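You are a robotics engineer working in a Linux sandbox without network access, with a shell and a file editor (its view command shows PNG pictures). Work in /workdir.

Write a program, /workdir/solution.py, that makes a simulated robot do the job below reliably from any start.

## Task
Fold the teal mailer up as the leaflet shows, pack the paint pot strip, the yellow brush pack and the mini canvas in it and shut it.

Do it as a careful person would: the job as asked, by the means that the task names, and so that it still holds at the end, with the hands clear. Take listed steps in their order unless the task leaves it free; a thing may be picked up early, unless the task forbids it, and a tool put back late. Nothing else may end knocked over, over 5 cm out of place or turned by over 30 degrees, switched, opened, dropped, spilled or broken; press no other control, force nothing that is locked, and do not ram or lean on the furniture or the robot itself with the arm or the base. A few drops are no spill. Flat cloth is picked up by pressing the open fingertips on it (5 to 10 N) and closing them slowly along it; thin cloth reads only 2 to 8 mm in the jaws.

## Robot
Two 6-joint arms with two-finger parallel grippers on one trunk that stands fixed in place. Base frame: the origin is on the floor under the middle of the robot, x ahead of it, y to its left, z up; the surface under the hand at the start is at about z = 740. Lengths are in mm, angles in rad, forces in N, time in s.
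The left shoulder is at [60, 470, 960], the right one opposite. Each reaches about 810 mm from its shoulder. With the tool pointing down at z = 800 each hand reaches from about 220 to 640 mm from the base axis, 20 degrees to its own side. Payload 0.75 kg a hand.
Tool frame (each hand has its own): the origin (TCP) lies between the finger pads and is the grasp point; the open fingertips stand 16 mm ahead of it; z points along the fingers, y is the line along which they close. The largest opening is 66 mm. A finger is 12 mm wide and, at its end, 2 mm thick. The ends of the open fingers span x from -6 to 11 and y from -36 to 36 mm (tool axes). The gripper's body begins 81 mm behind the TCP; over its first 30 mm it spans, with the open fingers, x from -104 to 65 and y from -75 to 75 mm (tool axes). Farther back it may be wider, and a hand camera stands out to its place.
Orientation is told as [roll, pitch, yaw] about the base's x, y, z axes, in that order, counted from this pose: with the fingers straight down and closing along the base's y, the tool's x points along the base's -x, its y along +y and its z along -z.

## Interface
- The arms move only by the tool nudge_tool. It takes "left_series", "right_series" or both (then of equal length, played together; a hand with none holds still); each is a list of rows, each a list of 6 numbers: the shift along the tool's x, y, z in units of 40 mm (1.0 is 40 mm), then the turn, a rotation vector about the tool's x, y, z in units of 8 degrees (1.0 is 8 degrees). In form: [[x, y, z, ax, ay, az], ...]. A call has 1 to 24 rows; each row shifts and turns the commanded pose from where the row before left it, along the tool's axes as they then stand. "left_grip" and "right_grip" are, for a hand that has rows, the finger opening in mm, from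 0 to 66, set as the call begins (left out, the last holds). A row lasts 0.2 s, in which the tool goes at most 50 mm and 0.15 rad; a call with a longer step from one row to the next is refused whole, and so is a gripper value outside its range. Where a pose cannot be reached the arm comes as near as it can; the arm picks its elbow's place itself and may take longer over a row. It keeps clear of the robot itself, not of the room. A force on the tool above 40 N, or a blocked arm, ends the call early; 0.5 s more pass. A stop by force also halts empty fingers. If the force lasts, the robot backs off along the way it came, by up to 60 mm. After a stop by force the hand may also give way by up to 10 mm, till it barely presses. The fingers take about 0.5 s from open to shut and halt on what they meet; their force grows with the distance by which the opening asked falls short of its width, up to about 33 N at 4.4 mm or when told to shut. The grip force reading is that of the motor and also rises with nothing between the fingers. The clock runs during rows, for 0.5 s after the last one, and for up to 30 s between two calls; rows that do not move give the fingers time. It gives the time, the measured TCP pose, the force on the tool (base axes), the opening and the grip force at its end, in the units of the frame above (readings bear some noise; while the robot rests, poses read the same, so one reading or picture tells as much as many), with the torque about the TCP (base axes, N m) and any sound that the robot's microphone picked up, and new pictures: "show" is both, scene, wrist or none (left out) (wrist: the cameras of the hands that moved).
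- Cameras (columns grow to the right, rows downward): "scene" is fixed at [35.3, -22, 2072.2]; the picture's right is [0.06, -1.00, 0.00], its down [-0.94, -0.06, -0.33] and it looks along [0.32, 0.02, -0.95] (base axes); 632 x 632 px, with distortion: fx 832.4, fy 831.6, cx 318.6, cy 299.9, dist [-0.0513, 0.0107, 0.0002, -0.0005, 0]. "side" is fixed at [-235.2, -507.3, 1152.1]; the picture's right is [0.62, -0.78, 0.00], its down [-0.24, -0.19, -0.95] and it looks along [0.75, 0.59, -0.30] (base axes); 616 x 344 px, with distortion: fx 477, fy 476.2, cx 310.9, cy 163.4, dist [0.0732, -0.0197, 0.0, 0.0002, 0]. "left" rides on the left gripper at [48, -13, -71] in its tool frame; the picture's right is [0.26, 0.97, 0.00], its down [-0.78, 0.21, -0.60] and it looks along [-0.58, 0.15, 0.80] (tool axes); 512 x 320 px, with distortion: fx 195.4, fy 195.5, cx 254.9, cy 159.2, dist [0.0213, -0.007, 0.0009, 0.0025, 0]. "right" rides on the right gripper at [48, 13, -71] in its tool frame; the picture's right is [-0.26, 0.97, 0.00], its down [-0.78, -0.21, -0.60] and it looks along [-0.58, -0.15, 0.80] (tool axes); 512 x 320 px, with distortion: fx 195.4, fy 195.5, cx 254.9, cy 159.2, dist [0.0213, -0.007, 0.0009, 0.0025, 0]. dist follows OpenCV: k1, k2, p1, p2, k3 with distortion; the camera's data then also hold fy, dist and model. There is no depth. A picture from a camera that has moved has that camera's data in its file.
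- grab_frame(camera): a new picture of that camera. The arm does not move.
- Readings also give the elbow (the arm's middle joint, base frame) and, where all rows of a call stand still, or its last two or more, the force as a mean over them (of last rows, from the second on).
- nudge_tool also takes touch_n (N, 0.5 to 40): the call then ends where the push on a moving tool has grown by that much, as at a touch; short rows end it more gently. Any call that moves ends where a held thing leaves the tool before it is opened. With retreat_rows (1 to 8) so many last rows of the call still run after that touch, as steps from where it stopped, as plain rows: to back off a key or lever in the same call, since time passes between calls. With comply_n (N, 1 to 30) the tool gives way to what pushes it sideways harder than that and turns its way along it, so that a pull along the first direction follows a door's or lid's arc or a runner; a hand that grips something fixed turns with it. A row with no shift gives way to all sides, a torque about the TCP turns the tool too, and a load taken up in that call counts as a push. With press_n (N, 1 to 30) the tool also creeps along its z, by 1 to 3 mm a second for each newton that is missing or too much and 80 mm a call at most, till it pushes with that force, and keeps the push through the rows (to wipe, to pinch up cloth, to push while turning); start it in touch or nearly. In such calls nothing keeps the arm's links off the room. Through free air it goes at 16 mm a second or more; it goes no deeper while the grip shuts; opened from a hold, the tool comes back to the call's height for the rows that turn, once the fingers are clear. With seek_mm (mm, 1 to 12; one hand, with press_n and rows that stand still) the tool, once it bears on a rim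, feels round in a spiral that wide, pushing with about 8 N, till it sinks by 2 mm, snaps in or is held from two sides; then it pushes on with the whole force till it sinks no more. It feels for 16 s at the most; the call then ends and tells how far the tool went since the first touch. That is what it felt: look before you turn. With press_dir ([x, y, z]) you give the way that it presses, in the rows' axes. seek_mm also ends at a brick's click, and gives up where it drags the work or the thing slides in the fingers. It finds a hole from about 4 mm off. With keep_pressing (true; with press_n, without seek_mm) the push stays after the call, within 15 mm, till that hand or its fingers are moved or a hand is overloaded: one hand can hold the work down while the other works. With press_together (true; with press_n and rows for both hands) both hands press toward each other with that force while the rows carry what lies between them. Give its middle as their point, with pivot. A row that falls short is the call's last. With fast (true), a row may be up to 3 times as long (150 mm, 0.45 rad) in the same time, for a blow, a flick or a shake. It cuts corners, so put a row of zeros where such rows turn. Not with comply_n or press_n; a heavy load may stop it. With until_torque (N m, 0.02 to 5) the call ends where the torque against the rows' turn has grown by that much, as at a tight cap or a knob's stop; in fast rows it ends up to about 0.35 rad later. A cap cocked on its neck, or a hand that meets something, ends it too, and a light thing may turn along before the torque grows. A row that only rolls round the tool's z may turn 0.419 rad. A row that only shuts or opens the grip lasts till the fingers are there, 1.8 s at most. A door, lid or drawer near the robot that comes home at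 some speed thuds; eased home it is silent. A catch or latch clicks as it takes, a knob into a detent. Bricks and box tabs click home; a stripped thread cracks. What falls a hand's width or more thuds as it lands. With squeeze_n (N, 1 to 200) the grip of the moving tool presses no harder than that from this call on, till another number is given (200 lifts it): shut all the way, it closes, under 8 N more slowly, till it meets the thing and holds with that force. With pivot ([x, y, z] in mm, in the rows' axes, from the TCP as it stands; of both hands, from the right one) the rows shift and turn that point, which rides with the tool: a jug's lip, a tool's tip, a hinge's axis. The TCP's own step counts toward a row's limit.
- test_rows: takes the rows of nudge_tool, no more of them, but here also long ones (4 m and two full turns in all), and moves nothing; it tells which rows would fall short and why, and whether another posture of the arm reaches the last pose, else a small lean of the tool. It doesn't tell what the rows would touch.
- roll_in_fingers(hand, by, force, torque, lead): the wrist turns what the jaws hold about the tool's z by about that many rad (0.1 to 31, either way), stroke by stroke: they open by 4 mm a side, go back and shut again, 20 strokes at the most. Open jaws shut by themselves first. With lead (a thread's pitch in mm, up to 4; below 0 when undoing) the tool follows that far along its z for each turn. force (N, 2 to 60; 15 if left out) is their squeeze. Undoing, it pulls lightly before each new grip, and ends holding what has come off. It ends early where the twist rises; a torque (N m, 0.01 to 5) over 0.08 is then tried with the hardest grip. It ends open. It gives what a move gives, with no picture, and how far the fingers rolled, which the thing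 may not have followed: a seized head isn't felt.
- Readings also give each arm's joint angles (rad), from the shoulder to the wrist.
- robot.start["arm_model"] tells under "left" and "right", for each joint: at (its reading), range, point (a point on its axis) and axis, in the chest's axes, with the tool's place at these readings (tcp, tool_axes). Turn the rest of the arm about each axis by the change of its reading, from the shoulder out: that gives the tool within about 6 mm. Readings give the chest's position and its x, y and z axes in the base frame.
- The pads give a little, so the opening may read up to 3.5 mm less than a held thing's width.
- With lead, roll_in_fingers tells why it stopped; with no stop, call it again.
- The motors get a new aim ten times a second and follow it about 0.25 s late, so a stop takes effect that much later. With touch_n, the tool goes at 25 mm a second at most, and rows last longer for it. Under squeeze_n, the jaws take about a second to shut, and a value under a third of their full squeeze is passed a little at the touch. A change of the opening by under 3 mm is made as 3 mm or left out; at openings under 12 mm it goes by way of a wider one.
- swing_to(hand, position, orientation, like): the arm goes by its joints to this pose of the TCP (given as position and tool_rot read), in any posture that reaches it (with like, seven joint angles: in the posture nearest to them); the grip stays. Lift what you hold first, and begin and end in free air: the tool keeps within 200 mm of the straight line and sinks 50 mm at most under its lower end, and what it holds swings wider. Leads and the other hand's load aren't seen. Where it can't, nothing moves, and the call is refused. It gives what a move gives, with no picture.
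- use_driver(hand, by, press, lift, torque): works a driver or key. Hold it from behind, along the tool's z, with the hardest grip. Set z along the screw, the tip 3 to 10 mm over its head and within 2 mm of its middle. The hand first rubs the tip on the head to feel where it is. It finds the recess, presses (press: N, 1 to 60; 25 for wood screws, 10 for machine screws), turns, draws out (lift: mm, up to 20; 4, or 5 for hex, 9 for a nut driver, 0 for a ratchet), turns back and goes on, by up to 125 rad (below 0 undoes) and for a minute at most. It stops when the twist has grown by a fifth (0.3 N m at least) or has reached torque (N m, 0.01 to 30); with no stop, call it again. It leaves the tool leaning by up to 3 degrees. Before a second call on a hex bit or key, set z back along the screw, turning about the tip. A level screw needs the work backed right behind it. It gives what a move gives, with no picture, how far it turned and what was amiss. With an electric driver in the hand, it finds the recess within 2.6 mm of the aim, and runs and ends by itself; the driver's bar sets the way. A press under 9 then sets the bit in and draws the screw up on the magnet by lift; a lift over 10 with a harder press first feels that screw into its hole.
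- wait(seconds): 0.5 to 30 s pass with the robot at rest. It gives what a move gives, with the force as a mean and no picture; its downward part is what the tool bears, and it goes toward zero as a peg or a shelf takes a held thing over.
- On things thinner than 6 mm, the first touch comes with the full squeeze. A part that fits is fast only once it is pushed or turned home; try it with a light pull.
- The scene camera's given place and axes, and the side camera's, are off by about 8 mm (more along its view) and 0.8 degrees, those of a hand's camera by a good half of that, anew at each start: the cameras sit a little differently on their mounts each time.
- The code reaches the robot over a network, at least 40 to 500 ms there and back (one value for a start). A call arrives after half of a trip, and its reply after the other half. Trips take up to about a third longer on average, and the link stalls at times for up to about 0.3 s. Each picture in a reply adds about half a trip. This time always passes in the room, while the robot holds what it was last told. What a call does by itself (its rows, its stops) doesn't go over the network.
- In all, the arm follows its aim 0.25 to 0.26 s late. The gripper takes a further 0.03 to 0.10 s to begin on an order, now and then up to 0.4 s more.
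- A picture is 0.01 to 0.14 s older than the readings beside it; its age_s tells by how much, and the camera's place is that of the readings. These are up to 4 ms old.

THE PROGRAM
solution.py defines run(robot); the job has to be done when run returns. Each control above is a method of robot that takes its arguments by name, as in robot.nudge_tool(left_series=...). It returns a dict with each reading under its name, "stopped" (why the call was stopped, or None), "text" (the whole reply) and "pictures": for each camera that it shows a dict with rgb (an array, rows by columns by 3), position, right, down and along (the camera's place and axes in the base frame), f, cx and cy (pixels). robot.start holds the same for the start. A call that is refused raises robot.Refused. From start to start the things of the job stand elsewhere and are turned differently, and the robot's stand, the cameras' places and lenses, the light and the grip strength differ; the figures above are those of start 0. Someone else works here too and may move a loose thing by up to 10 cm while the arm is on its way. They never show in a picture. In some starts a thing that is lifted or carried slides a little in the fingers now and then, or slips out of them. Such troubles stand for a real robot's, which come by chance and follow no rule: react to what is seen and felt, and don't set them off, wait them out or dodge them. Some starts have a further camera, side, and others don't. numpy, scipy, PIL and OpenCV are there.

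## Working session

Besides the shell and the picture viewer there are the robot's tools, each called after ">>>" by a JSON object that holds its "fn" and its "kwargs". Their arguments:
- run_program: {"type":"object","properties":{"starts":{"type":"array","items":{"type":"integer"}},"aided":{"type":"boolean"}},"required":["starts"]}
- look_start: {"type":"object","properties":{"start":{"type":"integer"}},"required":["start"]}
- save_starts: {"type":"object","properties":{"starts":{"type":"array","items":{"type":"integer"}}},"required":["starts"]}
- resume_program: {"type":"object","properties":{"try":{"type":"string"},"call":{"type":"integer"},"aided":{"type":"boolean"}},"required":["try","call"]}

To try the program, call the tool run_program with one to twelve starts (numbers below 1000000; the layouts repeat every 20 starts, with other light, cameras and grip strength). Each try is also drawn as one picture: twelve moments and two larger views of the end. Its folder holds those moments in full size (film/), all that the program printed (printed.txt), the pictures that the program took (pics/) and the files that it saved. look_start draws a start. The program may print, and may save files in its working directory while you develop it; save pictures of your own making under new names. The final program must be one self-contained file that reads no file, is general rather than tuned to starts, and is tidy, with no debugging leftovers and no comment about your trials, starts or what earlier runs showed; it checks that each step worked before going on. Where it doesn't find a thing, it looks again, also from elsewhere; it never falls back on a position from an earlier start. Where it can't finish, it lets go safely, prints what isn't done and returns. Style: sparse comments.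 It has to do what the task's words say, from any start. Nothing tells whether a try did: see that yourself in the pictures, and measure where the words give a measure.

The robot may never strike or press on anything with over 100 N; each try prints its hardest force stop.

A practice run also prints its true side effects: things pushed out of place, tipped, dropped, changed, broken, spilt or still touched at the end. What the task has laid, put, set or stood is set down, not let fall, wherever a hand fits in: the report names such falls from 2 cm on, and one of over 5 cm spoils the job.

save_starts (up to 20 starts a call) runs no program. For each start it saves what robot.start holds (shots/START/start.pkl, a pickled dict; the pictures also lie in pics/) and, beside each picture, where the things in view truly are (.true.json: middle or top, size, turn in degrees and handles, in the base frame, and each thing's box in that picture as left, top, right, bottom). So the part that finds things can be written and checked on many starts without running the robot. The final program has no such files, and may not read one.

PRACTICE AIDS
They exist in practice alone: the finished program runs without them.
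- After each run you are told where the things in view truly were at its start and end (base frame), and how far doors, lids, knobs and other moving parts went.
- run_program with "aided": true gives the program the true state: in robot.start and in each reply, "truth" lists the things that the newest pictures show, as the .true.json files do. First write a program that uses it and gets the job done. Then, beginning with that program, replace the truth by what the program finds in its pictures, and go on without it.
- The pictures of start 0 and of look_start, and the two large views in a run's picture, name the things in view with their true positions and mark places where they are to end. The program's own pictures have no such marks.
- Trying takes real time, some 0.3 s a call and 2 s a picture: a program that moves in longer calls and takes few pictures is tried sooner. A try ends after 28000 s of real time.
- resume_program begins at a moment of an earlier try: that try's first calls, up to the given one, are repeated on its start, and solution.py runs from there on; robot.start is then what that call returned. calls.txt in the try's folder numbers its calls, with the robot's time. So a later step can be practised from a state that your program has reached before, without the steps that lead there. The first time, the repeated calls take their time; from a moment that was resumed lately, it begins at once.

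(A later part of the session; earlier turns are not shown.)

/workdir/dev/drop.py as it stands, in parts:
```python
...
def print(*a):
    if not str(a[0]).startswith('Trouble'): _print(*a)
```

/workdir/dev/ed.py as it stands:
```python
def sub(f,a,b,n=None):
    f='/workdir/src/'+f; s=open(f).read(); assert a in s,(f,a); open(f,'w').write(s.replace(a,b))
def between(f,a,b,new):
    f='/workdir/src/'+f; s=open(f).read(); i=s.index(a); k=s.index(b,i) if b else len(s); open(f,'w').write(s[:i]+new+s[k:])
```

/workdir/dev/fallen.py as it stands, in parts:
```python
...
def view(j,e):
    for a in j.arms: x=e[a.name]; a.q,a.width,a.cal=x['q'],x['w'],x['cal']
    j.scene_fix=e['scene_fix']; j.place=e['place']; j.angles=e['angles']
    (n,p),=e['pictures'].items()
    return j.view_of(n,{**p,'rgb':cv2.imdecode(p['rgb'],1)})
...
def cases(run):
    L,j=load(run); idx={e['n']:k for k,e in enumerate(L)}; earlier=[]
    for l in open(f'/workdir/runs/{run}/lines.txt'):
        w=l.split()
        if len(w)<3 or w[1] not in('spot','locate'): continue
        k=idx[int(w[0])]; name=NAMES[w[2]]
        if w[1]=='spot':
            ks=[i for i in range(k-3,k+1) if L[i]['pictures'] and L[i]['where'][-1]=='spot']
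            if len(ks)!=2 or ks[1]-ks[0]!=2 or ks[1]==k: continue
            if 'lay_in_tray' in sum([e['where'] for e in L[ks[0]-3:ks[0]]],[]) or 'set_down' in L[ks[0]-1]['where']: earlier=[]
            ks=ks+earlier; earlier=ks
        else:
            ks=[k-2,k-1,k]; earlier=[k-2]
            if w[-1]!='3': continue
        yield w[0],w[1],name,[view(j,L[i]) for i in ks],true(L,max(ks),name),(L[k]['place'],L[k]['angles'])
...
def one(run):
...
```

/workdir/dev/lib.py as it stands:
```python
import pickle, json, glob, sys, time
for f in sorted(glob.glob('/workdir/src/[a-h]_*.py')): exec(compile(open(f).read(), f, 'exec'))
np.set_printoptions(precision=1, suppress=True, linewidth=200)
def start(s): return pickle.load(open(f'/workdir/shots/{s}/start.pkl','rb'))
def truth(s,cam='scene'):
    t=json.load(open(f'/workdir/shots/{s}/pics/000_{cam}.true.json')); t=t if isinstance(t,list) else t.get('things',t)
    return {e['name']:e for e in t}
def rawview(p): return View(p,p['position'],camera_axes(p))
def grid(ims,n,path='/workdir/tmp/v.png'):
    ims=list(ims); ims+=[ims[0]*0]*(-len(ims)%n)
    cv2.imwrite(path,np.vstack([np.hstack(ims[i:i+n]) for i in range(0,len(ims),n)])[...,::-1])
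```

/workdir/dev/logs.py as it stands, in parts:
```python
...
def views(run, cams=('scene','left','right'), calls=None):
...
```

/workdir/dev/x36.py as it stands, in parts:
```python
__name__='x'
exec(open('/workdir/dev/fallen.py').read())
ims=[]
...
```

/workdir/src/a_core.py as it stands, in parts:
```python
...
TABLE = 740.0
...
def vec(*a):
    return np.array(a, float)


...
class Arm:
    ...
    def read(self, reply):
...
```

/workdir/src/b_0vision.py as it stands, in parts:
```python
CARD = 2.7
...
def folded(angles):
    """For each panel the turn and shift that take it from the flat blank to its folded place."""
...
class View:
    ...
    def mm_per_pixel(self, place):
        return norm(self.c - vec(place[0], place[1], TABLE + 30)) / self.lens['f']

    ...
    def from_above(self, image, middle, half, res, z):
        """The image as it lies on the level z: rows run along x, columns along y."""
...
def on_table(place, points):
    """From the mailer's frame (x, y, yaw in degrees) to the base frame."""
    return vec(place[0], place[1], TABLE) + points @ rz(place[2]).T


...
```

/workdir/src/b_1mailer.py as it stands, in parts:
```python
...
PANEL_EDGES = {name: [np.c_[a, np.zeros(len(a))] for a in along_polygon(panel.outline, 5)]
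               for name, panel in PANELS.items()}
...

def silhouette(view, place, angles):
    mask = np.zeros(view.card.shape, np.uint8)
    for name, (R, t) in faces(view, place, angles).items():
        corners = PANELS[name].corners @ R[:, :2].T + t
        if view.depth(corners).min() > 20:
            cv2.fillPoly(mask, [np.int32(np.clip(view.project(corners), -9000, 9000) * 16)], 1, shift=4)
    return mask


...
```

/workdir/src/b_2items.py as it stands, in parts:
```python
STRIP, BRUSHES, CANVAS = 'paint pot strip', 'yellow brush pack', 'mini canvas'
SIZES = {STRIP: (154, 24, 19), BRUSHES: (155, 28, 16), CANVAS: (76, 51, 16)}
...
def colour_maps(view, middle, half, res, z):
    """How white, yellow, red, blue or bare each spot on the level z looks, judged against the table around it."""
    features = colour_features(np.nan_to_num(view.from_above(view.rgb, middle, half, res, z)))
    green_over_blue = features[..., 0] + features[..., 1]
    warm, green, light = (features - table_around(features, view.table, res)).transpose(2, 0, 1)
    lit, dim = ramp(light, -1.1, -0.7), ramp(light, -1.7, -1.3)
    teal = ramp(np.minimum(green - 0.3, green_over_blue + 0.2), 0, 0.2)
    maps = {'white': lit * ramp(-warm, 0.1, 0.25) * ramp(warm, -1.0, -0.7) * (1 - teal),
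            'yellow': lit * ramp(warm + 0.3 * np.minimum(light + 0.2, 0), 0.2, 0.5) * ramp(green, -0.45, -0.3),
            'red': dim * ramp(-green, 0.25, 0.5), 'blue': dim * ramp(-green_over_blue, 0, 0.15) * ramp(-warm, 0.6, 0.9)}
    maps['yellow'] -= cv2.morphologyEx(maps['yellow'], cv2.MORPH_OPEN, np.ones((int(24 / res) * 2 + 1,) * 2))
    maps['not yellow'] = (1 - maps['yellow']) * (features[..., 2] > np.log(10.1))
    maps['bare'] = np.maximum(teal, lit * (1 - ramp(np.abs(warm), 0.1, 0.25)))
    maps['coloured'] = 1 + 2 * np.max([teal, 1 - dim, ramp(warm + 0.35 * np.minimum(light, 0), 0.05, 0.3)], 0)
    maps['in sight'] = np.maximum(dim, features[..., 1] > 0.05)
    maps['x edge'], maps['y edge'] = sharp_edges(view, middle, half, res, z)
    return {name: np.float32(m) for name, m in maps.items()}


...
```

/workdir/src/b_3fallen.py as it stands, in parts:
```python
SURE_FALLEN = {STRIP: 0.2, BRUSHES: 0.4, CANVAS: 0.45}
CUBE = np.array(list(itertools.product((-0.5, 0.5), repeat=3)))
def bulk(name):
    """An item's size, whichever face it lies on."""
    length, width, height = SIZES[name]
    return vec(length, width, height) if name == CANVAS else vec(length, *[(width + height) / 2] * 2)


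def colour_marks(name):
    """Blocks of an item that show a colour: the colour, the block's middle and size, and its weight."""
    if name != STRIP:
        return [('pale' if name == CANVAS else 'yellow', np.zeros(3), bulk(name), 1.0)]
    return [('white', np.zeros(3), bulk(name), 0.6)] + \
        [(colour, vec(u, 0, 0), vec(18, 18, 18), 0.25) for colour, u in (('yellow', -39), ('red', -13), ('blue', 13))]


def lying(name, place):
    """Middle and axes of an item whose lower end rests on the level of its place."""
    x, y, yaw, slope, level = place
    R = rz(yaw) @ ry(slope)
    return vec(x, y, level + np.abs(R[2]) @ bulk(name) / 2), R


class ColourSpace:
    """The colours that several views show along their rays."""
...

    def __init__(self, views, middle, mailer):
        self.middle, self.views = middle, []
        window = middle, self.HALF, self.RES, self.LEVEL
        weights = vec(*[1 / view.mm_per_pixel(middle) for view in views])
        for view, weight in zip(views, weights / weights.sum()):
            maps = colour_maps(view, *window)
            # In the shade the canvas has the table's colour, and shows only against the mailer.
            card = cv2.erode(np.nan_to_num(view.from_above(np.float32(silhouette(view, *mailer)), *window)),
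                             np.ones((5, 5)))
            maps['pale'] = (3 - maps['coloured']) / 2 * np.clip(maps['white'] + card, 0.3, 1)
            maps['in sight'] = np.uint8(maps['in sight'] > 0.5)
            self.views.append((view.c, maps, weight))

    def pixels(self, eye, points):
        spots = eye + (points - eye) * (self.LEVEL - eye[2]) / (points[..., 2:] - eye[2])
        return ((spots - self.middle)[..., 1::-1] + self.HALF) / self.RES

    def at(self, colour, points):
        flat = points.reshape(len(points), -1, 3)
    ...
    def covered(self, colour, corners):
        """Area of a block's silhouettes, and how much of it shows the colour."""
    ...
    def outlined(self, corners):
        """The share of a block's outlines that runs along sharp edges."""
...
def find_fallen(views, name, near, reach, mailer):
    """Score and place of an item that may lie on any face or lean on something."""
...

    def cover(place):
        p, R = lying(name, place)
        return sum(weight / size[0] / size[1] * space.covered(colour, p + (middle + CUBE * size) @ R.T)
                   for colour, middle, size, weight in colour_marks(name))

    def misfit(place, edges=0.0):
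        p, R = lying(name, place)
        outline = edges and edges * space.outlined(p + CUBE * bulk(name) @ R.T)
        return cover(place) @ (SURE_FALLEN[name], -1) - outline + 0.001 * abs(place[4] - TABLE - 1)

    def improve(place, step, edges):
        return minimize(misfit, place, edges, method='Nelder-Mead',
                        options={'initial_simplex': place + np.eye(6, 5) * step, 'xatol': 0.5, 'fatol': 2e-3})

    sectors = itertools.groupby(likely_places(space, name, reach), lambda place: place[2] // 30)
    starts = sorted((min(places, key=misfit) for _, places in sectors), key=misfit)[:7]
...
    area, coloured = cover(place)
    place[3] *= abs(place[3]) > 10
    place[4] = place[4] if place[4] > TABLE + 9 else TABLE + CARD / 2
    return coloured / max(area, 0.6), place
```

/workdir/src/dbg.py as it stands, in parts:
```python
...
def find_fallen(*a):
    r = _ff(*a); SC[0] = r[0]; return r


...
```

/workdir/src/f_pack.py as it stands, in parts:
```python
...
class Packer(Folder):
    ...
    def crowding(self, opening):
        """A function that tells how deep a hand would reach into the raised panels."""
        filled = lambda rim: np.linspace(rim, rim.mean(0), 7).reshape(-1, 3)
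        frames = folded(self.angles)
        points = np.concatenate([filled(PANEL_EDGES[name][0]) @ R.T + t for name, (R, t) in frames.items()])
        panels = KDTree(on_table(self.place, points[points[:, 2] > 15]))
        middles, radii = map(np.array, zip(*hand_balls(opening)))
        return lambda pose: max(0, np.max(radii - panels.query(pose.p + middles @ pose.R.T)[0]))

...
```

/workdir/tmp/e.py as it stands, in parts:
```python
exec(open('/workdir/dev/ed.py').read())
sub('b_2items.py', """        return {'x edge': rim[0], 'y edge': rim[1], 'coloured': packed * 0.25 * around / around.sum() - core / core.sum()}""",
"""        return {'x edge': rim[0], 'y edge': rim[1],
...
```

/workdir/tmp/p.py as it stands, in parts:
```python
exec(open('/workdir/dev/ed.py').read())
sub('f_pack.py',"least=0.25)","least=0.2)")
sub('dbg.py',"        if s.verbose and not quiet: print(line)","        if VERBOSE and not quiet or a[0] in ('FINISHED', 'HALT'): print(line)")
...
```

View /workdir/tmp/v.png

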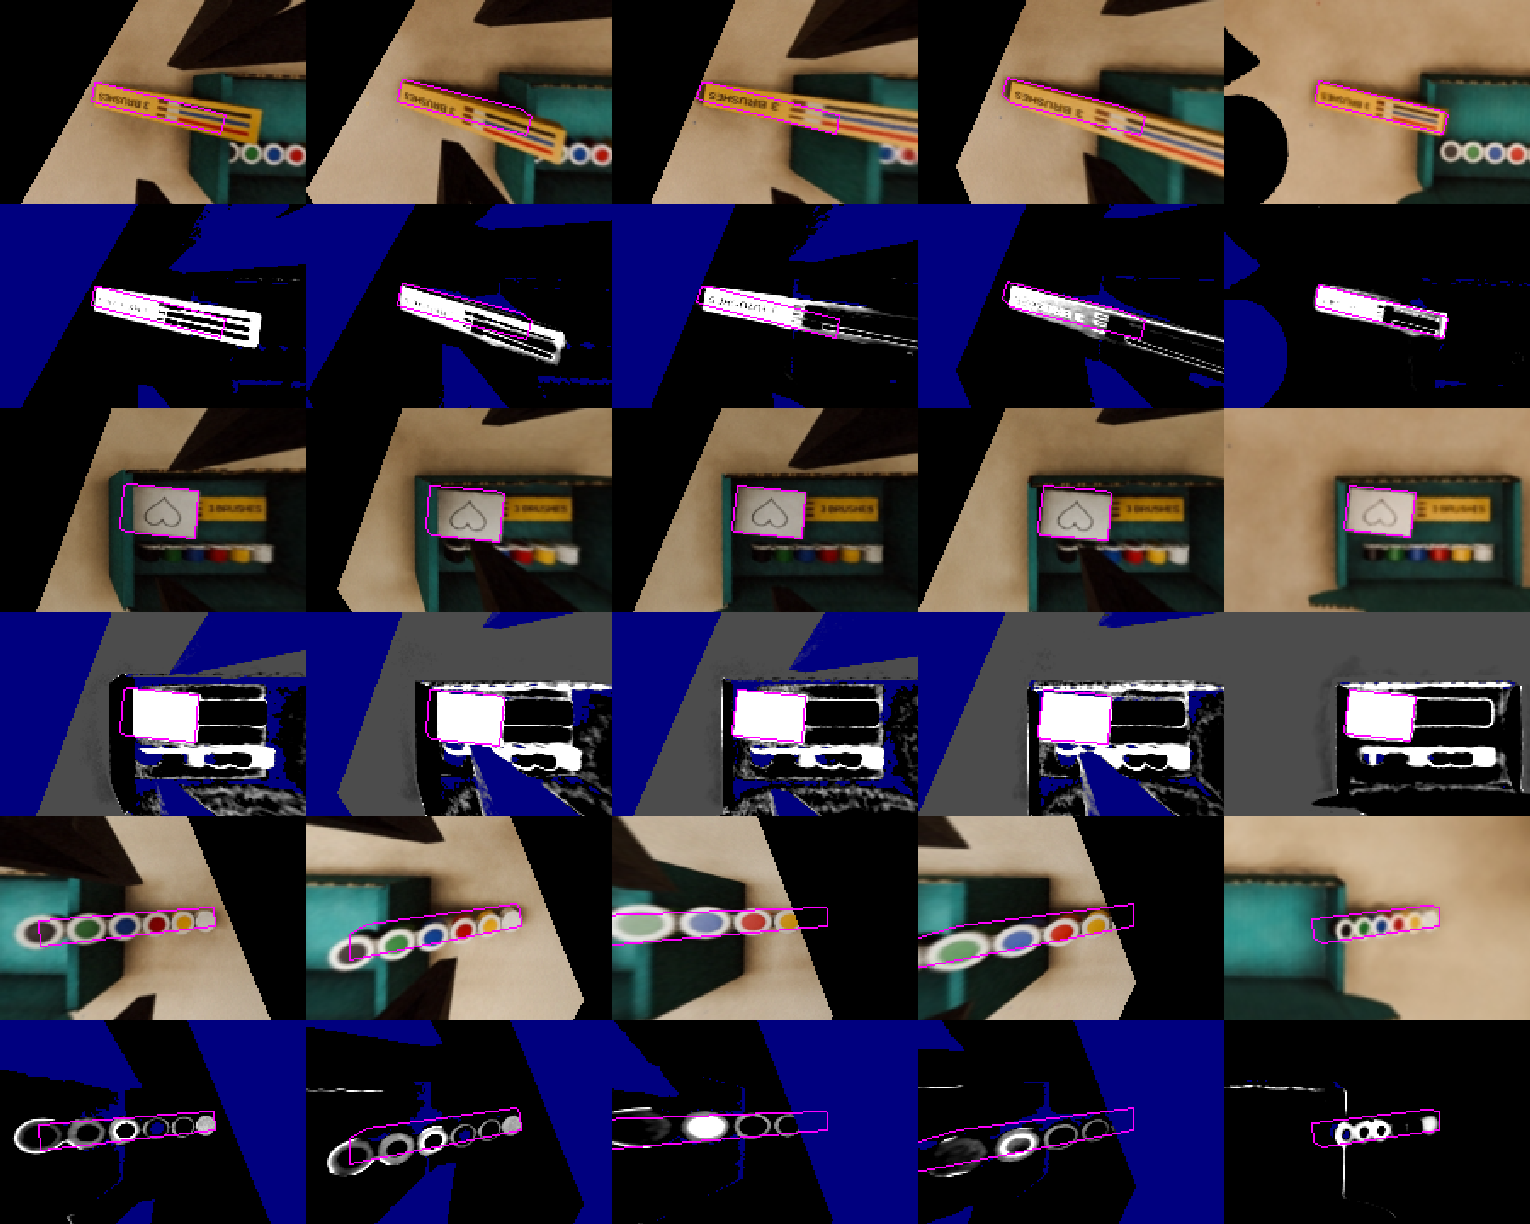

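```bash
cd /workdir; python3 - <<'E'
exec(open('dev/ed.py').read())
sub('b_1mailer.py','''def silhouette(view''','''def raised_panels(place, angles):
    """Points all over those panels that stand up from the table, in a tree for quick distances."""
    filled = lambda rim: np.linspace(rim, rim.mean(0), 10).reshape(-1, 3)
    points = np.concatenate([filled(PANEL_EDGES[name][0]) @ R.T + t for name, (R, t) in folded(angles).items()])
    return KDTree(on_table(place, points[points[:, 2] > 15]))


def silhouette(view''')
between('f_pack.py',"        filled = lambda","        middles, radii","        panels = raised_panels(self.place, self.angles)\n")
between('b_3fallen.py',"    def misfit(place","    def improve",'''    def unrest(place):
        """Nothing reaches through a wall, and what slopes leans on one."""
        p, R = lying(name, place)
        gap = panels.query(p + spine[:, None] * R[:, 0], distance_upper_bound=40)[0].min()
        return max(0, 9 - gap) * K1 + np.clip(gap - 14, 0, 20) * abs(place[3]) * K2 + 0.001 * abs(place[4] - TABLE - 1)

    def misfit(place, edges=0.0):
        p, R = lying(name, place)
        outline = edges and edges * space.outlined(p + CUBE * bulk(name) @ R.T)
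        return cover(place) @ (SURE_FALLEN[name], -1) - outline + unrest(place)

''')
sub('b_3fallen.py',"""    space = ColourSpace(views, vec(*near[:2], TABLE), mailer)
""","""    space, panels = ColourSpace(views, vec(*near[:2], TABLE), mailer), raised_panels(*mailer)
    spine = np.linspace(-1, 1, 25) * (SIZES[name][0] / 2 - 10)
""")
sub('b_3fallen.py',"CUBE =","K1, K2, K3 = 0.05, 0.0003, 0\nCUBE =")
sub('b_3fallen.py',"""            maps['in sight'] =""","""            before = card * (view.from_above(view.card, *window) < 0.5)
            maps['yellow'] = np.maximum(maps['yellow'], K3 * 0.55 * before)
            maps['white'] = np.maximum(maps['white'], K3 * 0.35 * before)
            maps['in sight'] =""")
p='/workdir/dev/fallen.py'; s=open(p).read()
s=s.replace("ks=ks+earlier; earlier=ks","ks=ks+earlier; earlier=ks if '-k' in sys.argv else earlier")
open(p,'w').write(s)
E
R="089_start40 089_start41 089_start42 089_start43 089_start44 089_start45 089_start46 089_start47"
time python3 dev/fallen.py $R | tail -40; X='K3=1' python3 dev/fallen.py $R | tail -30
```

```text
! 40 561 spot3 paint  0.21 err [-14   0   1] 8 slope 10/26 lev 19 1.9s
! 40 666 spot3 yellow 0.74 err [ -1   5 -12] -5 slope 14/28 lev 1 0.9s
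! 40 677 spot3 yellow 0.69 err [ -9   7 -31] -2 slope 0/28 lev 1 0.9s
! 40 707 spot3 yellow 0.73 err [ 8  4 -5] -5 slope 20/28 lev 1 0.9s
! 40 718 spot3 yellow 0.73 err [ -3   6 -14] -5 slope -12/28 lev 1 0.9s
! 40 745 spot3 yellow 0.72 err [ 4  4 -8] -6 slope 17/28 lev 1 1.0s
! 40 755 spot3 yellow 0.72 err [ 7  4 -7] -5 slope -18/28 lev 1 0.9s
! 40 780 spot3 yellow 0.71 err [13  3 -1] -7 slope 23/28 lev 1 1.0s
! 40 790 spot3 yellow 0.70 err [ -7   7 -31] -3 slope 0/28 lev 1 0.9s
! 40 812 spot3 yellow 0.77 err [ -3   5 -12] -5 slope 14/28 lev 1 0.9s
! 40 822 spot3 yellow 0.68 err [20  2 -2] -5 slope 22/28 lev 1 0.9s
! 41 474 spot2 paint  0.43 err [-6 -7  0] 0 slope 0/180 lev 1 1.7s
! 41 525 spot3 yellow 0.69 err [17 -4 -2] -1 slope 23/28 lev 1 1.0s
! 41 535 spot3 yellow 0.72 err [17  4 -7] -9 slope 19/28 lev 1 1.0s
! 41 560 spot3 yellow 0.71 err [17 -4 -2] -1 slope 23/28 lev 1 1.0s
! 41 570 spot3 yellow 0.78 err [ 40   4 -32] -5 slope 0/28 lev 1 0.9s
! 41 595 spot3 yellow 0.71 err [16 -4 -2] -1 slope 23/28 lev 1 0.9s
! 41 605 spot3 yellow 0.68 err [-15   1 -32] 2 slope 0/28 lev 1 0.9s
! 41 630 spot3 yellow 0.69 err [17 -4 -3] 0 slope 22/28 lev 1 1.0s
! 41 640 spot3 yellow 0.72 err [  2   7 -10] -11 slope 16/28 lev 1 0.9s
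! 41 670 spot3 yellow 0.67 err [-12   1 -32] 3 slope 0/28 lev 1 0.9s
! 41 680 spot3 yellow 0.68 err [-12   8 -32] -4 slope 0/28 lev 1 0.9s
! 42 551 spot3 yellow 0.67 err [16  3 -5] 5 slope 25/10 lev 23 1.0s
! 43 647 spot3 mini c 0.96 err [-1  0 15] 0 slope 22/0 lev 20 1.1s
! 43 684 spot3 mini c 0.85 err [-17  12  -2] -87 slope 0/0 lev 16 1.2s
! 43 696 spot3 mini c 0.85 err [-16  12  -1] -87 slope 0/0 lev 18 1.2s
! 43 722 spot3 mini c 0.80 err [-39  11 -18] -89 slope 0/0 lev 1 1.3s
! 43 734 spot3 mini c 0.83 err [-26  12  -8] 86 slope 0/0 lev 10 1.3s
! 44 480 spot2 paint  0.52 err [5 6 0] 1 slope 0/180 lev 1 1.6s
! 45 444 spot3 paint  0.19 err [-5 -2 -6] 8 slope 17/25 lev 1 1.9s
! 45 449 spot3 paint  0.25 err [  9   7 -29] 1 slope 0/25 lev 1 1.9s
! 46 515 spot3 paint  0.25 err [ 23   8 -33] 5 slope 0/29 lev 1 1.9s
! 46 520 spot3 paint  0.25 err [ 11  11 -33] 8 slope 0/29 lev 1 1.9s
! 46 525 spot3 paint  0.23 err [ 18  10 -33] 3 slope 0/29 lev 1 1.9s
! 47 466 spot3 paint  0.39 err [-5 -3  0] -18 slope 33/90 lev 1 1.9s
spot paint pot strip 29 bad 9 median [2.3 2.2 2.9 1. ] mean [4.8 3.2 6.  2.1] good scores [25 28 31 31 32]
spot yellow brush pack 55 bad 21 median [5.  1.2 4.4 1. ] mean [7.1 2.2 7.2 2.1] good scores [51 58 59 61 62]
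spot mini canvas 33 bad 5 median [2.1 0.7 1.4 0. ] mean [ 4.6  2.1  2.6 10.8] good scores [83 84 88 89 90]
! 40 561 spot3 paint  0.27 err [26 -1 14] 2 slope 36/26 lev 1 2.0s
! 40 677 spot3 yellow 0.65 err [ 2  3 11] 2 slope -34/28 lev 1 1.0s
! 41 423 spot3 paint  0.45 err [-4  3 10] 2 slope 18/84 lev 19 2.1s
! 41 474 spot2 paint  0.56 err [-6 -6  0] 0 slope 0/180 lev 1 1.6s
! 41 575 spot3 yellow 0.73 err [ 4 -2 11] 0 slope 17/28 lev 21 1.0s
! 41 610 spot3 yellow 0.73 err [ 5 -2 12] 0 slope 17/28 lev 22 0.9s
! 42 459 spot2 paint  0.50 err [12  6 -3] -6 slope 0/90 lev 1 1.5s
! 43 647 spot3 mini c 0.96 err [-1  0 15] 0 slope 22/0 lev 20 1.1s
! 43 684 spot3 mini c 0.85 err [-17  12  -2] -87 slope 0/0 lev 16 1.3s
! 43 696 spot3 mini c 0.85 err [-16  12  -1] -87 slope 0/0 lev 18 1.3s
! 43 722 spot3 mini c 0.80 err [-39  11 -18] -89 slope 0/0 lev 1 1.4s
! 43 734 spot3 mini c 0.83 err [-26  12  -8] 86 slope 0/0 lev 10 1.4s
! 44 585 spot2 yellow 0.80 err [9 4 1] 0 slope 0/0 lev 1 0.9s
! 45 449 spot3 paint  0.26 err [17 -3 16] 4 slope 19/25 lev 20 1.8s
! 45 538 spot3 yellow 0.57 err [-2 -6  4] 0 slope 0/0 lev 1 0.8s
! 46 515 spot3 paint  0.32 err [22  0 12] 1 slope 37/29 lev 1 2.5s
! 46 520 spot3 paint  0.27 err [24  1 11] 1 slope 36/29 lev 1 2.1s
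! 46 525 spot3 paint  0.27 err [23  1 10] 1 slope 35/29 lev 1 2.3s
! 47 466 spot3 paint  0.49 err [-6 -3  2] -9 slope 35/90 lev 1 2.2s
spot paint pot strip 29 bad 9 median [1.9 1.5 2.9 1. ] mean [6.1 2.  4.  1.3] good scores [28 31 32 37 38]
spot yellow brush pack 55 bad 5 median [2.3 0.9 3.7 0. ] mean [2.8 1.2 4.3 0.7] good scores [60 64 65 65 65]
spot mini canvas 33 bad 5 median [2.1 0.7 1.4 0. ] mean [ 4.6  2.1  2.6 10.8] good scores [83 84 88 89 90]
real	1m20.132s
user	2m26.146s
sys	0m2.600s
```

```bash
cd /workdir; python3 - <<'E'
exec(open('dev/ed.py').read())
sub('b_2items.py',"    maps['in sight'] = np.maximum(dim, features[..., 1] > 0.05)\n","    maps['teal'], maps['dark'] = teal, 1 - dim\n")
between('b_3fallen.py',"    def __init__","    def pixels",'''    def __init__(self, views, middle, mailer):
        self.middle, self.views = middle, []
        window = middle, self.HALF, self.RES, self.LEVEL
        weights = vec(*[1 / view.mm_per_pixel(middle) for view in views])
        for view, weight in zip(views, weights / weights.sum()):
            maps = colour_maps(view, *window)
            card = np.nan_to_num(view.from_above(np.float32(silhouette(view, *mailer)), *window))
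            card = cv2.erode(card, np.ones((5, 5)))
            # Shade and gloss spoil the colours, but against the mailer an item still shows.
            maps['pale'] = (3 - maps['coloured']) / 2 * np.clip(maps['white'] + card, 0.3, 1)
            for colour, hint in (('yellow', K3), ('white', K4)):
                maps[colour] = np.maximum(maps[colour], hint * card * (1 - maps['teal']) * (1 - maps['dark']))
            inside = np.zeros(card.shape, np.uint8)
            cv2.fillConvexPoly(inside, np.int32(self.pixels(view.c, on_table(mailer[0], TRAY_RIM))), 1)
            maps['in sight'] = np.where(maps['teal'] > 0.5, inside | K5, maps['dark'] < 0.5)
            self.views.append((view.c, maps, weight))

''')
sub('b_3fallen.py',"K1, K2, K3 = 0.05, 0.0003, 0\n","K1, K2, K3, K4, K5 = 0.05, 0.0003, 0.55, 0.35, 0\nTRAY_RIM = np.array([(59, 95, 61), (59, -95, 61), (-59, -95, 61), (-59, 95, 61)])\n")
E
R="089_start40 089_start41 089_start42 089_start43 089_start44 089_start45 089_start46 089_start47"
time python3 dev/fallen.py $R | tail -40; ONLY=pps X='K4=0.2' python3 dev/fallen.py $R | tail -30;  ONLY=pps X='K5=1' python3 dev/fallen.py $R | tail -30
```

```text
! 40 561 spot3 paint  0.28 err [23  2 12] -3 slope 34/26 lev 1 2.0s
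! 41 423 spot3 paint  0.46 err [-5  3  9] 3 slope 20/84 lev 16 2.0s
! 42 551 spot3 yellow 0.78 err [13  2 -2] 5 slope 23/10 lev 28 1.2s
! 43 722 spot3 mini c 0.81 err [-14  12   0] 89 slope 0/0 lev 18 1.3s
! 44 585 spot2 yellow 0.81 err [10  3  1] 0 slope 0/0 lev 1 0.9s
! 45 444 spot3 paint  0.30 err [49 33 12] 82 slope 33/25 lev 1 1.9s
! 45 449 spot3 paint  0.28 err [17 -3 16] 5 slope 20/25 lev 20 1.8s
! 46 515 spot3 paint  0.34 err [23  0 15] 0 slope 41/29 lev 1 2.2s
! 46 520 spot3 paint  0.29 err [21 -1 18] 5 slope 23/29 lev 21 1.9s
! 46 525 spot3 paint  0.28 err [23  0 10] 1 slope 35/29 lev 1 2.0s
! 47 466 spot3 paint  0.50 err [-6 -3  1] -8 slope 34/90 lev 1 2.1s
spot paint pot strip 29 bad 8 median [2.5 1.5 2.9 0. ] mean [7.4 2.7 4.4 4.2] good scores [32 32 37 39 41]
spot yellow brush pack 55 bad 2 median [2.8 0.7 3.8 1. ] mean [3.4 0.9 3.4 1. ] good scores [60 60 64 65 65]
spot mini canvas 33 bad 1 median [1.7 0.6 1.4 0. ] mean [2.  1.2 2.  3. ] good scores [83 84 89 90 91]
! 40 561 spot3 paint  0.26 err [21  1 10] -1 slope 33/26 lev 1 2.0s
! 41 423 spot3 paint  0.44 err [-5  3  8] 2 slope 20/84 lev 15 2.4s
! 45 444 spot3 paint  0.29 err [42 32 14] 75 slope 35/25 lev 1 2.0s
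! 45 449 spot3 paint  0.27 err [16 -3 17] 4 slope 19/25 lev 21 1.9s
! 46 515 spot3 paint  0.32 err [30 11 21] -24 slope 48/29 lev 1 2.2s
! 46 520 spot3 paint  0.28 err [21 -1 18] 5 slope 24/29 lev 20 1.8s
! 46 525 spot3 paint  0.27 err [23  0 11] 2 slope 36/29 lev 1 2.0s
! 47 466 spot3 paint  0.49 err [-6 -3  2] -9 slope 35/90 lev 1 2.2s
! 47 484 spot2 paint  0.55 err [-9 -5 -3] 0 slope 0/90 lev 1 1.6s
spot paint pot strip 29 bad 9 median [2.8 1.5 2.9 1. ] mean [7.4 3.2 4.7 4.7] good scores [32 32 37 38 41]
! 40 561 spot3 paint  0.27 err [22 -1 11] 2 slope 33/26 lev 1 2.2s
! 45 444 spot3 paint  0.27 err [-13   0  -2] 1 slope 20/25 lev 1 2.0s
! 45 449 spot3 paint  0.26 err [16 -2 17] 4 slope 19/25 lev 21 2.0s
! 46 515 spot3 paint  0.33 err [25  6 18] -12 slope 43/29 lev 1 2.2s
! 46 520 spot3 paint  0.27 err [21 -1 16] 4 slope 27/29 lev 15 1.8s
! 46 525 spot3 paint  0.28 err [24  1 14] 1 slope 40/29 lev 1 2.1s
! 47 466 spot3 paint  0.50 err [-6 -3  1] -9 slope 35/90 lev 1 2.1s
spot paint pot strip 29 bad 7 median [2.5 1.6 2.9 1. ] mean [6.1 1.8 4.1 1.7] good scores [31 32 37 39 40]
real	1m23.326s
user	2m30.733s
sys	0m2.425s
```

```bash
cd /workdir; cat > dev/x36.py <<'E'
__name__='x'
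exec(open('/workdir/dev/fallen.py').read())
ims=[]
for run,want in (('089_start40','561'),('089_start45','444'),('089_start46','515'),('089_start46','525')):
  for n,kind,name,vs,t,mailer in cases(run):
    if n!=want: continue
    mid=vec(*t[0][:2],TABLE)
    sp=ColourSpace(vs,mid,mailer)
    sc,pl2=find_fallen(vs,name,t[0],132,mailer); print(pl2,t)
    row=[[],[]]
    for v,(eye,maps,w) in zip(vs,sp.views):
        rgb=np.uint8(np.clip(np.nan_to_num(v.from_above(v.rgb,mid,sp.HALF,sp.RES,sp.LEVEL)),0,255))
        im=np.uint8(np.clip(np.dstack([maps['white']*.6+maps['red']+maps['yellow'],maps['white']*.6+maps['yellow'],maps['white']*.6+maps['blue']+.3-maps['in sight']*.3]),0,1)*255).copy()
        for r,x in zip(row,(rgb,im)):
            x=x.copy()
            for pl,c in((pl2,(255,0,255)),(vec(*t[0][:2],-91+t[1]*0+(t[1]+91),-t[2],741.4),(0,255,0))):
                p,R=lying(name,pl); cv2.polylines(x,[cv2.convexHull(np.int32(sp.pixels(eye,p+(CUBE*bulk(name))@R.T)))],True,c,1)
            r.append(cv2.resize(x[120:220,60:240],None,fx=1.7,fy=1.7,interpolation=0))
    ims+=row[0]+row[1]
grid(ims,6)
E
python3 dev/x36.py
```

```text
[417.7 151.9  88.8  34.8 741.4] (array([419.7, 175.8, 782. ]), np.float64(-93.89830271360607), 26)
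[440.9 127.4 349.9  33.9 741.4] (array([409.3, 174.8, 781. ]), np.float64(-91.1690374616637), 25)
[397.9 139.1 126.   44.1 741.4] (array([415. , 165.7, 785. ]), np.float64(-91.07127678756028), 29)
[414.4 142.5  91.7  36.8 741.4] (array([415. , 165.7, 785. ]), np.float64(-91.07127678756028), 29)
```

View /workdir/tmp/v.png

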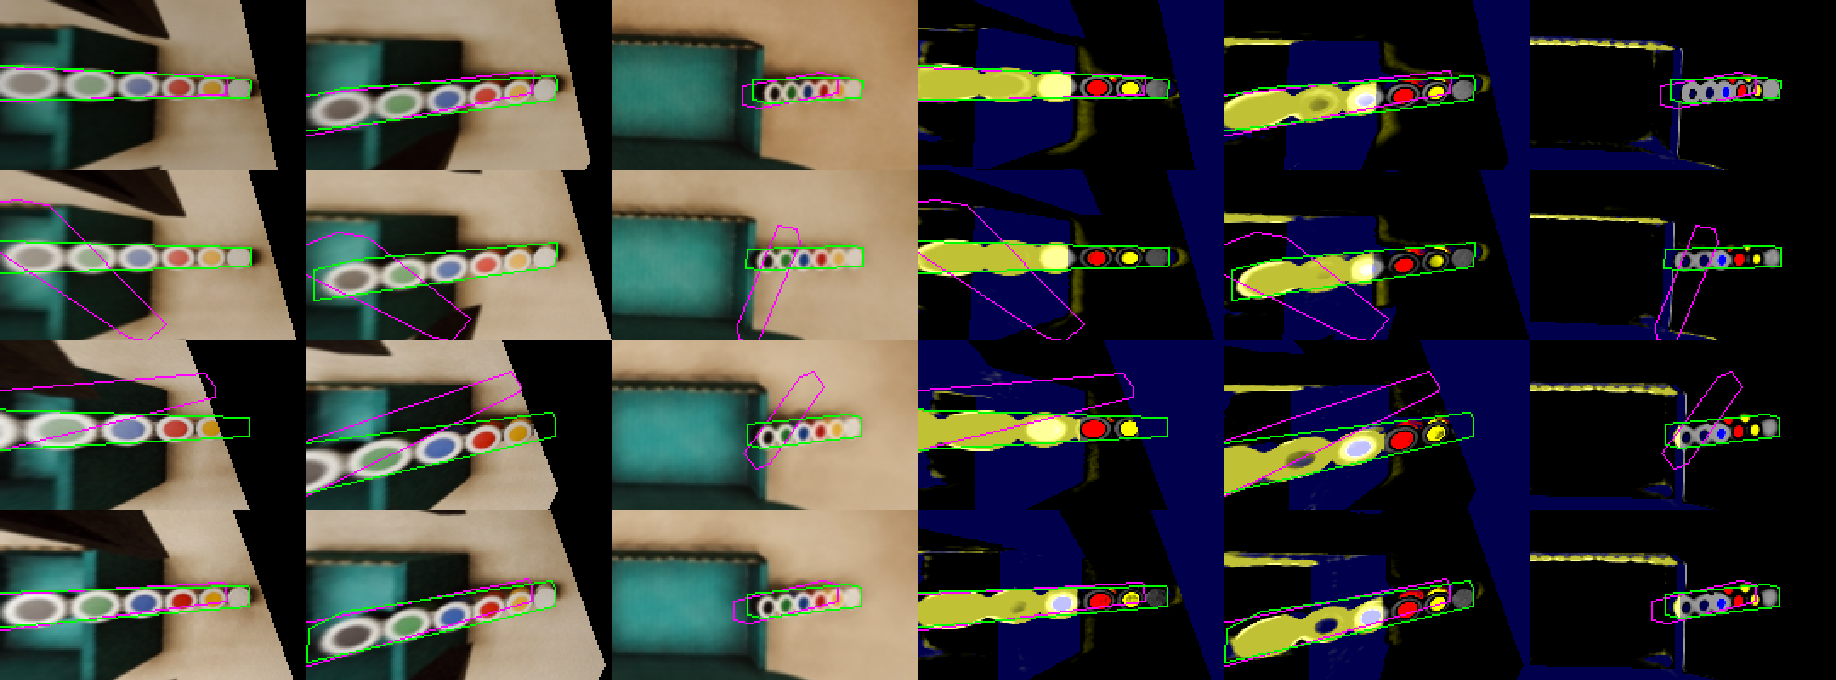

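```bash
cd /workdir; python3 - <<'E'
exec(open('dev/ed.py').read())
f='b_3fallen.py'
between(f,"def colour_marks","def lying",'''def colour_marks(name):
    """Blocks of an item that show a colour: the colour, the block's middle and size, and its weight."""
    pots = (('yellow', -39), ('red', -13), ('blue', 13)) if name == STRIP else ()
    return [(name, np.zeros(3), bulk(name), 0.6 if pots else 1.0)] + \\
        [(colour, vec(u, 0, 0), vec(18, 18, 18), 0.25) for colour, u in pots]


''')
between(f,"            maps['pale'] =","            inside =","""            before = card * (1 - maps['teal']) * (1 - maps['dark'])
            maps[STRIP] = np.maximum(maps['white'], K4 * before)
            maps[BRUSHES] = np.maximum(maps['yellow'], K3 * before)
            maps[CANVAS] = (3 - maps['coloured']) / 2 * np.clip(maps['white'] + card, 0.3, 1)
""")
E
R="089_start40 089_start41 089_start42 089_start44 089_start45 089_start46 089_start47 089_start43"
ONLY=pps python3 dev/fallen.py $R -l | tail -40; ONLY=pps X='K4=0.2' python3 dev/fallen.py $R | tail -30; ONLY=pps X='K4=0.5' python3 dev/fallen.py $R | tail -30
```

```text
! 40 561 spot3 paint  0.22 err [-13   3  -3] 1 slope 21/26 lev 1 2.4s
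! 41 474 spot2 paint  0.49 err [-7 -6  0] 0 slope 0/180 lev 1 1.9s
! 44 480 spot2 paint  0.57 err [4 7 0] 0 slope 0/180 lev 1 1.9s
! 45 444 spot3 paint  0.22 err [ 31   6 -29] 1 slope 0/25 lev 1 2.0s
! 45 449 spot3 paint  0.23 err [-5  1 -5] 15 slope 18/25 lev 1 2.0s
! 46 515 spot3 paint  0.26 err [ 24   7 -33] 2 slope 0/29 lev 1 1.9s
! 46 520 spot3 paint  0.26 err [ 10  11 -33] 7 slope 0/29 lev 1 2.1s
! 46 525 spot3 paint  0.26 err [ 22  11 -33] 4 slope 0/29 lev 1 2.2s
! 47 461 locate3 paint  0.30 err [  7 -12 -41] -10 slope 0/90 lev 1 2.4s
! 47 466 spot3 paint  0.44 err [-6 -3  0] -9 slope 33/90 lev 1 2.4s
locate paint pot strip 17 bad 1 median [0.8 0.6 2.9 1. ] mean [3.  1.7 4.6 1.9] good scores [13 13 18 18 18]
spot paint pot strip 29 bad 9 median [3.2 2.3 2.9 0. ] mean [5.8 3.3 6.1 1.6] good scores [30 32 32 32 35]
! 40 561 spot3 paint  0.21 err [-12   0   4] 3 slope 26/26 lev 1 1.9s
! 41 474 spot2 paint  0.47 err [-7 -7  0] 0 slope 0/180 lev 1 1.6s
! 45 444 spot3 paint  0.21 err [ 31   6 -29] 0 slope 0/25 lev 1 2.0s
! 45 449 spot3 paint  0.23 err [ 14   6 -29] -2 slope 0/25 lev 1 2.1s
! 46 515 spot3 paint  0.26 err [ 27   7 -33] 4 slope 0/29 lev 1 2.2s
! 46 520 spot3 paint  0.26 err [ 10  11 -33] 8 slope 0/29 lev 1 2.2s
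! 46 525 spot3 paint  0.24 err [ 19  11 -33] 4 slope 0/29 lev 1 2.1s
! 47 466 spot3 paint  0.43 err [-6 -3 -2] -8 slope 31/90 lev 1 2.5s
spot paint pot strip 29 bad 8 median [3.5 2.6 2.9 0. ] mean [6.2 3.3 7.  1.2] good scores [28 31 32 32 34]
! 40 561 spot3 paint  0.21 err [-18  -2  -8] 6 slope 16/26 lev 1 2.1s
! 41 423 spot3 paint  0.39 err [-3  4 10] 2 slope 17/84 lev 20 2.2s
! 41 474 spot2 paint  0.51 err [-7 -7  0] 0 slope 0/180 lev 1 1.8s
! 44 480 spot2 paint  0.60 err [4 6 0] 1 slope 0/180 lev 1 1.8s
! 45 449 spot3 paint  0.24 err [0 2 0] 16 slope 22/25 lev 1 2.1s
! 46 515 spot3 paint  0.24 err [-20  -2   6] 3 slope 32/29 lev 1 2.1s
! 46 520 spot3 paint  0.26 err [ 10  12 -33] 7 slope 0/29 lev 1 2.1s
! 46 525 spot3 paint  0.26 err [ 21  11 -33] 5 slope 0/29 lev 1 2.1s
! 47 466 spot3 paint  0.46 err [-6 -3  0] -8 slope 33/90 lev 1 2.4s
spot paint pot strip 29 bad 9 median [2.6 2.  2.9 0. ] mean [4.6 2.9 4.6 1.8] good scores [28 32 32 32 34]
```

```bash
cd /workdir; cat src/b_3fallen.py | sed -n '75,130p'; cat > dev/x37.py <<'E'
__name__='x'
exec(open('/workdir/dev/fallen.py').read())
for run,want in (('089_start40','561'),('089_start45','444'),('089_start46','515'),('089_start46','525')):
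  for n,kind,name,vs,t,mailer in cases(run):
    if n!=want: continue
    mid=vec(*t[0][:2],TABLE)
    sp=ColourSpace(vs,mid,mailer); panels=raised_panels(*mailer)
    sc,pl2=find_fallen(vs,name,t[0],132,mailer)
    for pl in (pl2,vec(*t[0][:2],t[1],-t[2],741.4),vec(*t[0][:2],t[1]+180,t[2],741.4)):
        p,R=lying(name,pl)
        print(n,pl,np.round([100*w/s[0]/s[1]*sp.covered(c,p+(m+CUBE*s)@R.T)@(.2,-1) for c,m,s,w in colour_marks(name)]),round(sp.outlined(p+CUBE*bulk(name)@R.T),2),round(panels.query(p+np.linspace(-67,67,25)[:,None]*R[:,0])[0].min(),1))
E
python3 dev/x37.py
```

```text
            sides = np.roll(hull, -1, 0) - hull
            points = hull + sides * np.linspace(0.04, 0.96, 12)[:, None]
            across = sample(maps['x edge'], points) * sides[..., 0] - sample(maps['y edge'], points) * sides[..., 1]
            total += weight * np.nansum(np.abs(across)) / 12 / np.linalg.norm(sides, axis=2).sum()
        return total


def likely_places(space, name, reach, res=5, rim=18):
    """For each way that an item may rest, where it fits best."""
    n, marks = int(reach / res), colour_marks(name)
    cells = space.middle + res * np.mgrid[-n - rim:n + rim + 1, -n - rim:n + rim + 1, :25].transpose(1, 2, 3, 0)
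    showing = {colour: space.at(colour, cells) for colour, *_ in marks}
    filling = [middle + list(itertools.product(*[np.linspace(5 - s / 2, s / 2 - 5, int(s / 15) + 1) for s in size]))
               for _, middle, size, _ in marks]
    rests = itertools.product(range(0, 80 if name == CANVAS else 40, 12), (CARD, 20))
    for yaw, (slope, level) in itertools.product(range(0, 360, 8), rests):
        p, R = lying(name, (0, 0, yaw, slope, level))
        match = sum(weight / len(points) * showing[colour][i:i + 2 * n + 1, j:j + 2 * n + 1, k]
                    for (colour, _, _, weight), points in zip(marks, filling)
                    for i, j, k in np.int32(np.round((p + points @ R.T) / res)) + (rim, rim, 0))
        cell = np.unravel_index(match.argmax(), match.shape)
        yield vec(*(space.middle[:2] + (vec(*cell) - n) * res), yaw, slope, TABLE + level)


def find_fallen(views, name, near, reach, mailer):
    """Score and place of an item that may lie on any face or lean on something."""
    space, panels = ColourSpace(views, vec(*near[:2], TABLE), mailer), raised_panels(*mailer)
    spine = np.linspace(-1, 1, 25) * (SIZES[name][0] / 2 - 10)

    def cover(place):
        p, R = lying(name, place)
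        return sum(weight / size[0] / size[1] * space.covered(colour, p + (middle + CUBE * size) @ R.T)
                   for colour, middle, size, weight in colour_marks(name))

    def unrest(place):
        """Nothing reaches through a wall, and what slopes leans on one."""
        p, R = lying(name, place)
        gap = panels.query(p + spine[:, None] * R[:, 0], distance_upper_bound=40)[0].min()
        return max(0, 9 - gap) * K1 + np.clip(gap - 14, 0, 20) * abs(place[3]) * K2 + 0.001 * abs(place[4] - TABLE - 1)

    def misfit(place, edges=0.0):
        p, R = lying(name, place)
        outline = edges and edges * space.outlined(p + CUBE * bulk(name) @ R.T)
        return cover(place) @ (SURE_FALLEN[name], -1) - outline + unrest(place)

    def improve(place, step, edges):
        return minimize(misfit, place, edges, method='Nelder-Mead',
                        options={'initial_simplex': place + np.eye(6, 5) * step, 'xatol': 0.5, 'fatol': 2e-3})

    sectors = itertools.groupby(likely_places(space, name, reach), lambda place: place[2] // 30)
    starts = sorted((min(places, key=misfit) for _, places in sectors), key=misfit)[:7]
    place = min((improve(improve(start, 7, 0).x, 4, 0.5) for start in starts), key=lambda fit: fit.fun).x
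    area, coloured = cover(place)
    place[3] *= abs(place[3]) > 10
    place[4] = place[4] if place[4] > TABLE + 9 else TABLE + CARD / 2
    return coloured / max(area, 0.6), place
561 [424.8 154.4 269.7   0.  741.4] [-12.  -5.  -7.  10.] 0.33 5.0
561 [419.7 175.8 -93.9 -26.  741.4] [-31.  -5.  -8.  11.] 0.49 11.8
561 [419.7 175.8  86.1  26.  741.4] [-31.  26.  19.  13.] 0.49 11.8
444 [415.9 149.2 274.8   0.  741.4] [-7. -0. -6. 10.] 0.28 4.8
444 [409.3 174.8 -91.2 -25.  741.4] [-22.  -2.  -5.  14.] 0.45 11.4
444 [409.3 174.8  88.8  25.  741.4] [-22.  24.  18.  13.] 0.45 11.4
515 [421.6 137.9 274.8   0.  741.4] [ -7.  -3. -12.   9.] 0.29 5.1
515 [415.  165.7 -91.1 -29.  741.4] [-32. -10. -15.  11.] 0.34 12.7
515 [415.  165.7  88.9  29.  741.4] [-32.  42.  26.  16.] 0.34 12.7
525 [426.7 144.9 273.2   0.  741.4] [ -4.  -4. -11.   8.] 0.31 5.0
525 [415.  165.7 -91.1 -29.  741.4] [-17.  -9. -12.  -4.] 0.45 12.7
525 [415.  165.7  88.9  29.  741.4] [-17.  23.  18.  13.] 0.45 12.7
```

```bash
cd /workdir; python3 - <<'E'
exec(open('dev/ed.py').read())
sub('b_3fallen.py',"itertools.product(range(0, 80 if name == CANVAS else 40, 12), (CARD, 20))","itertools.product(range(0, 80, 12) if name == CANVAS else range(-36, 37, 12), (CARD, 20))")
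E
R="089_start40 089_start41 089_start42 089_start44 089_start45 089_start46 089_start47 089_start43"
python3 dev/fallen.py $R -l | tail -40
```

```text
! 41 474 spot2 paint  0.49 err [-6 -7  0] 0 slope 0/180 lev 1 2.1s
! 42 551 spot3 yellow 0.78 err [13  2 -2] 5 slope 23/10 lev 28 1.4s
! 44 480 spot2 paint  0.57 err [4 7 0] 0 slope 0/180 lev 1 1.9s
! 45 566 locate3 yellow 0.56 err [-31  27 -11] -23 slope -10/30 lev 12 1.3s
! 46 699 locate3 mini c 0.95 err [-4 12  8] 87 slope 0/0 lev 26 1.6s
! 43 722 spot3 mini c 0.81 err [-14  12   0] 89 slope 0/0 lev 18 1.3s
locate paint pot strip 17 bad 0 median [0.5 0.6 3.1 0. ] mean [0.9 0.8 2.4 0.7] good scores [13 18 18 18 19]
locate yellow brush pack 21 bad 1 median [1.3 0.7 1.5 1. ] mean [3.1 2.3 4.2 1.7] good scores [46 59 61 61 61]
locate mini canvas 13 bad 1 median [1.1 0.7 2.1 0. ] mean [2.6 1.7 3.8 7.3] good scores [64 71 80 82 84]
spot paint pot strip 29 bad 2 median [1.8 1.2 2.9 0. ] mean [2.4 2.  2.7 0.6] good scores [27 30 32 32 32]
spot yellow brush pack 55 bad 1 median [3.  0.8 3.6 1. ] mean [3.4 0.9 3.7 1.1] good scores [60 61 64 65 65]
spot mini canvas 33 bad 1 median [1.7 0.6 1.4 0. ] mean [2.  1.2 2.  3. ] good scores [83 84 89 90 91]
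```

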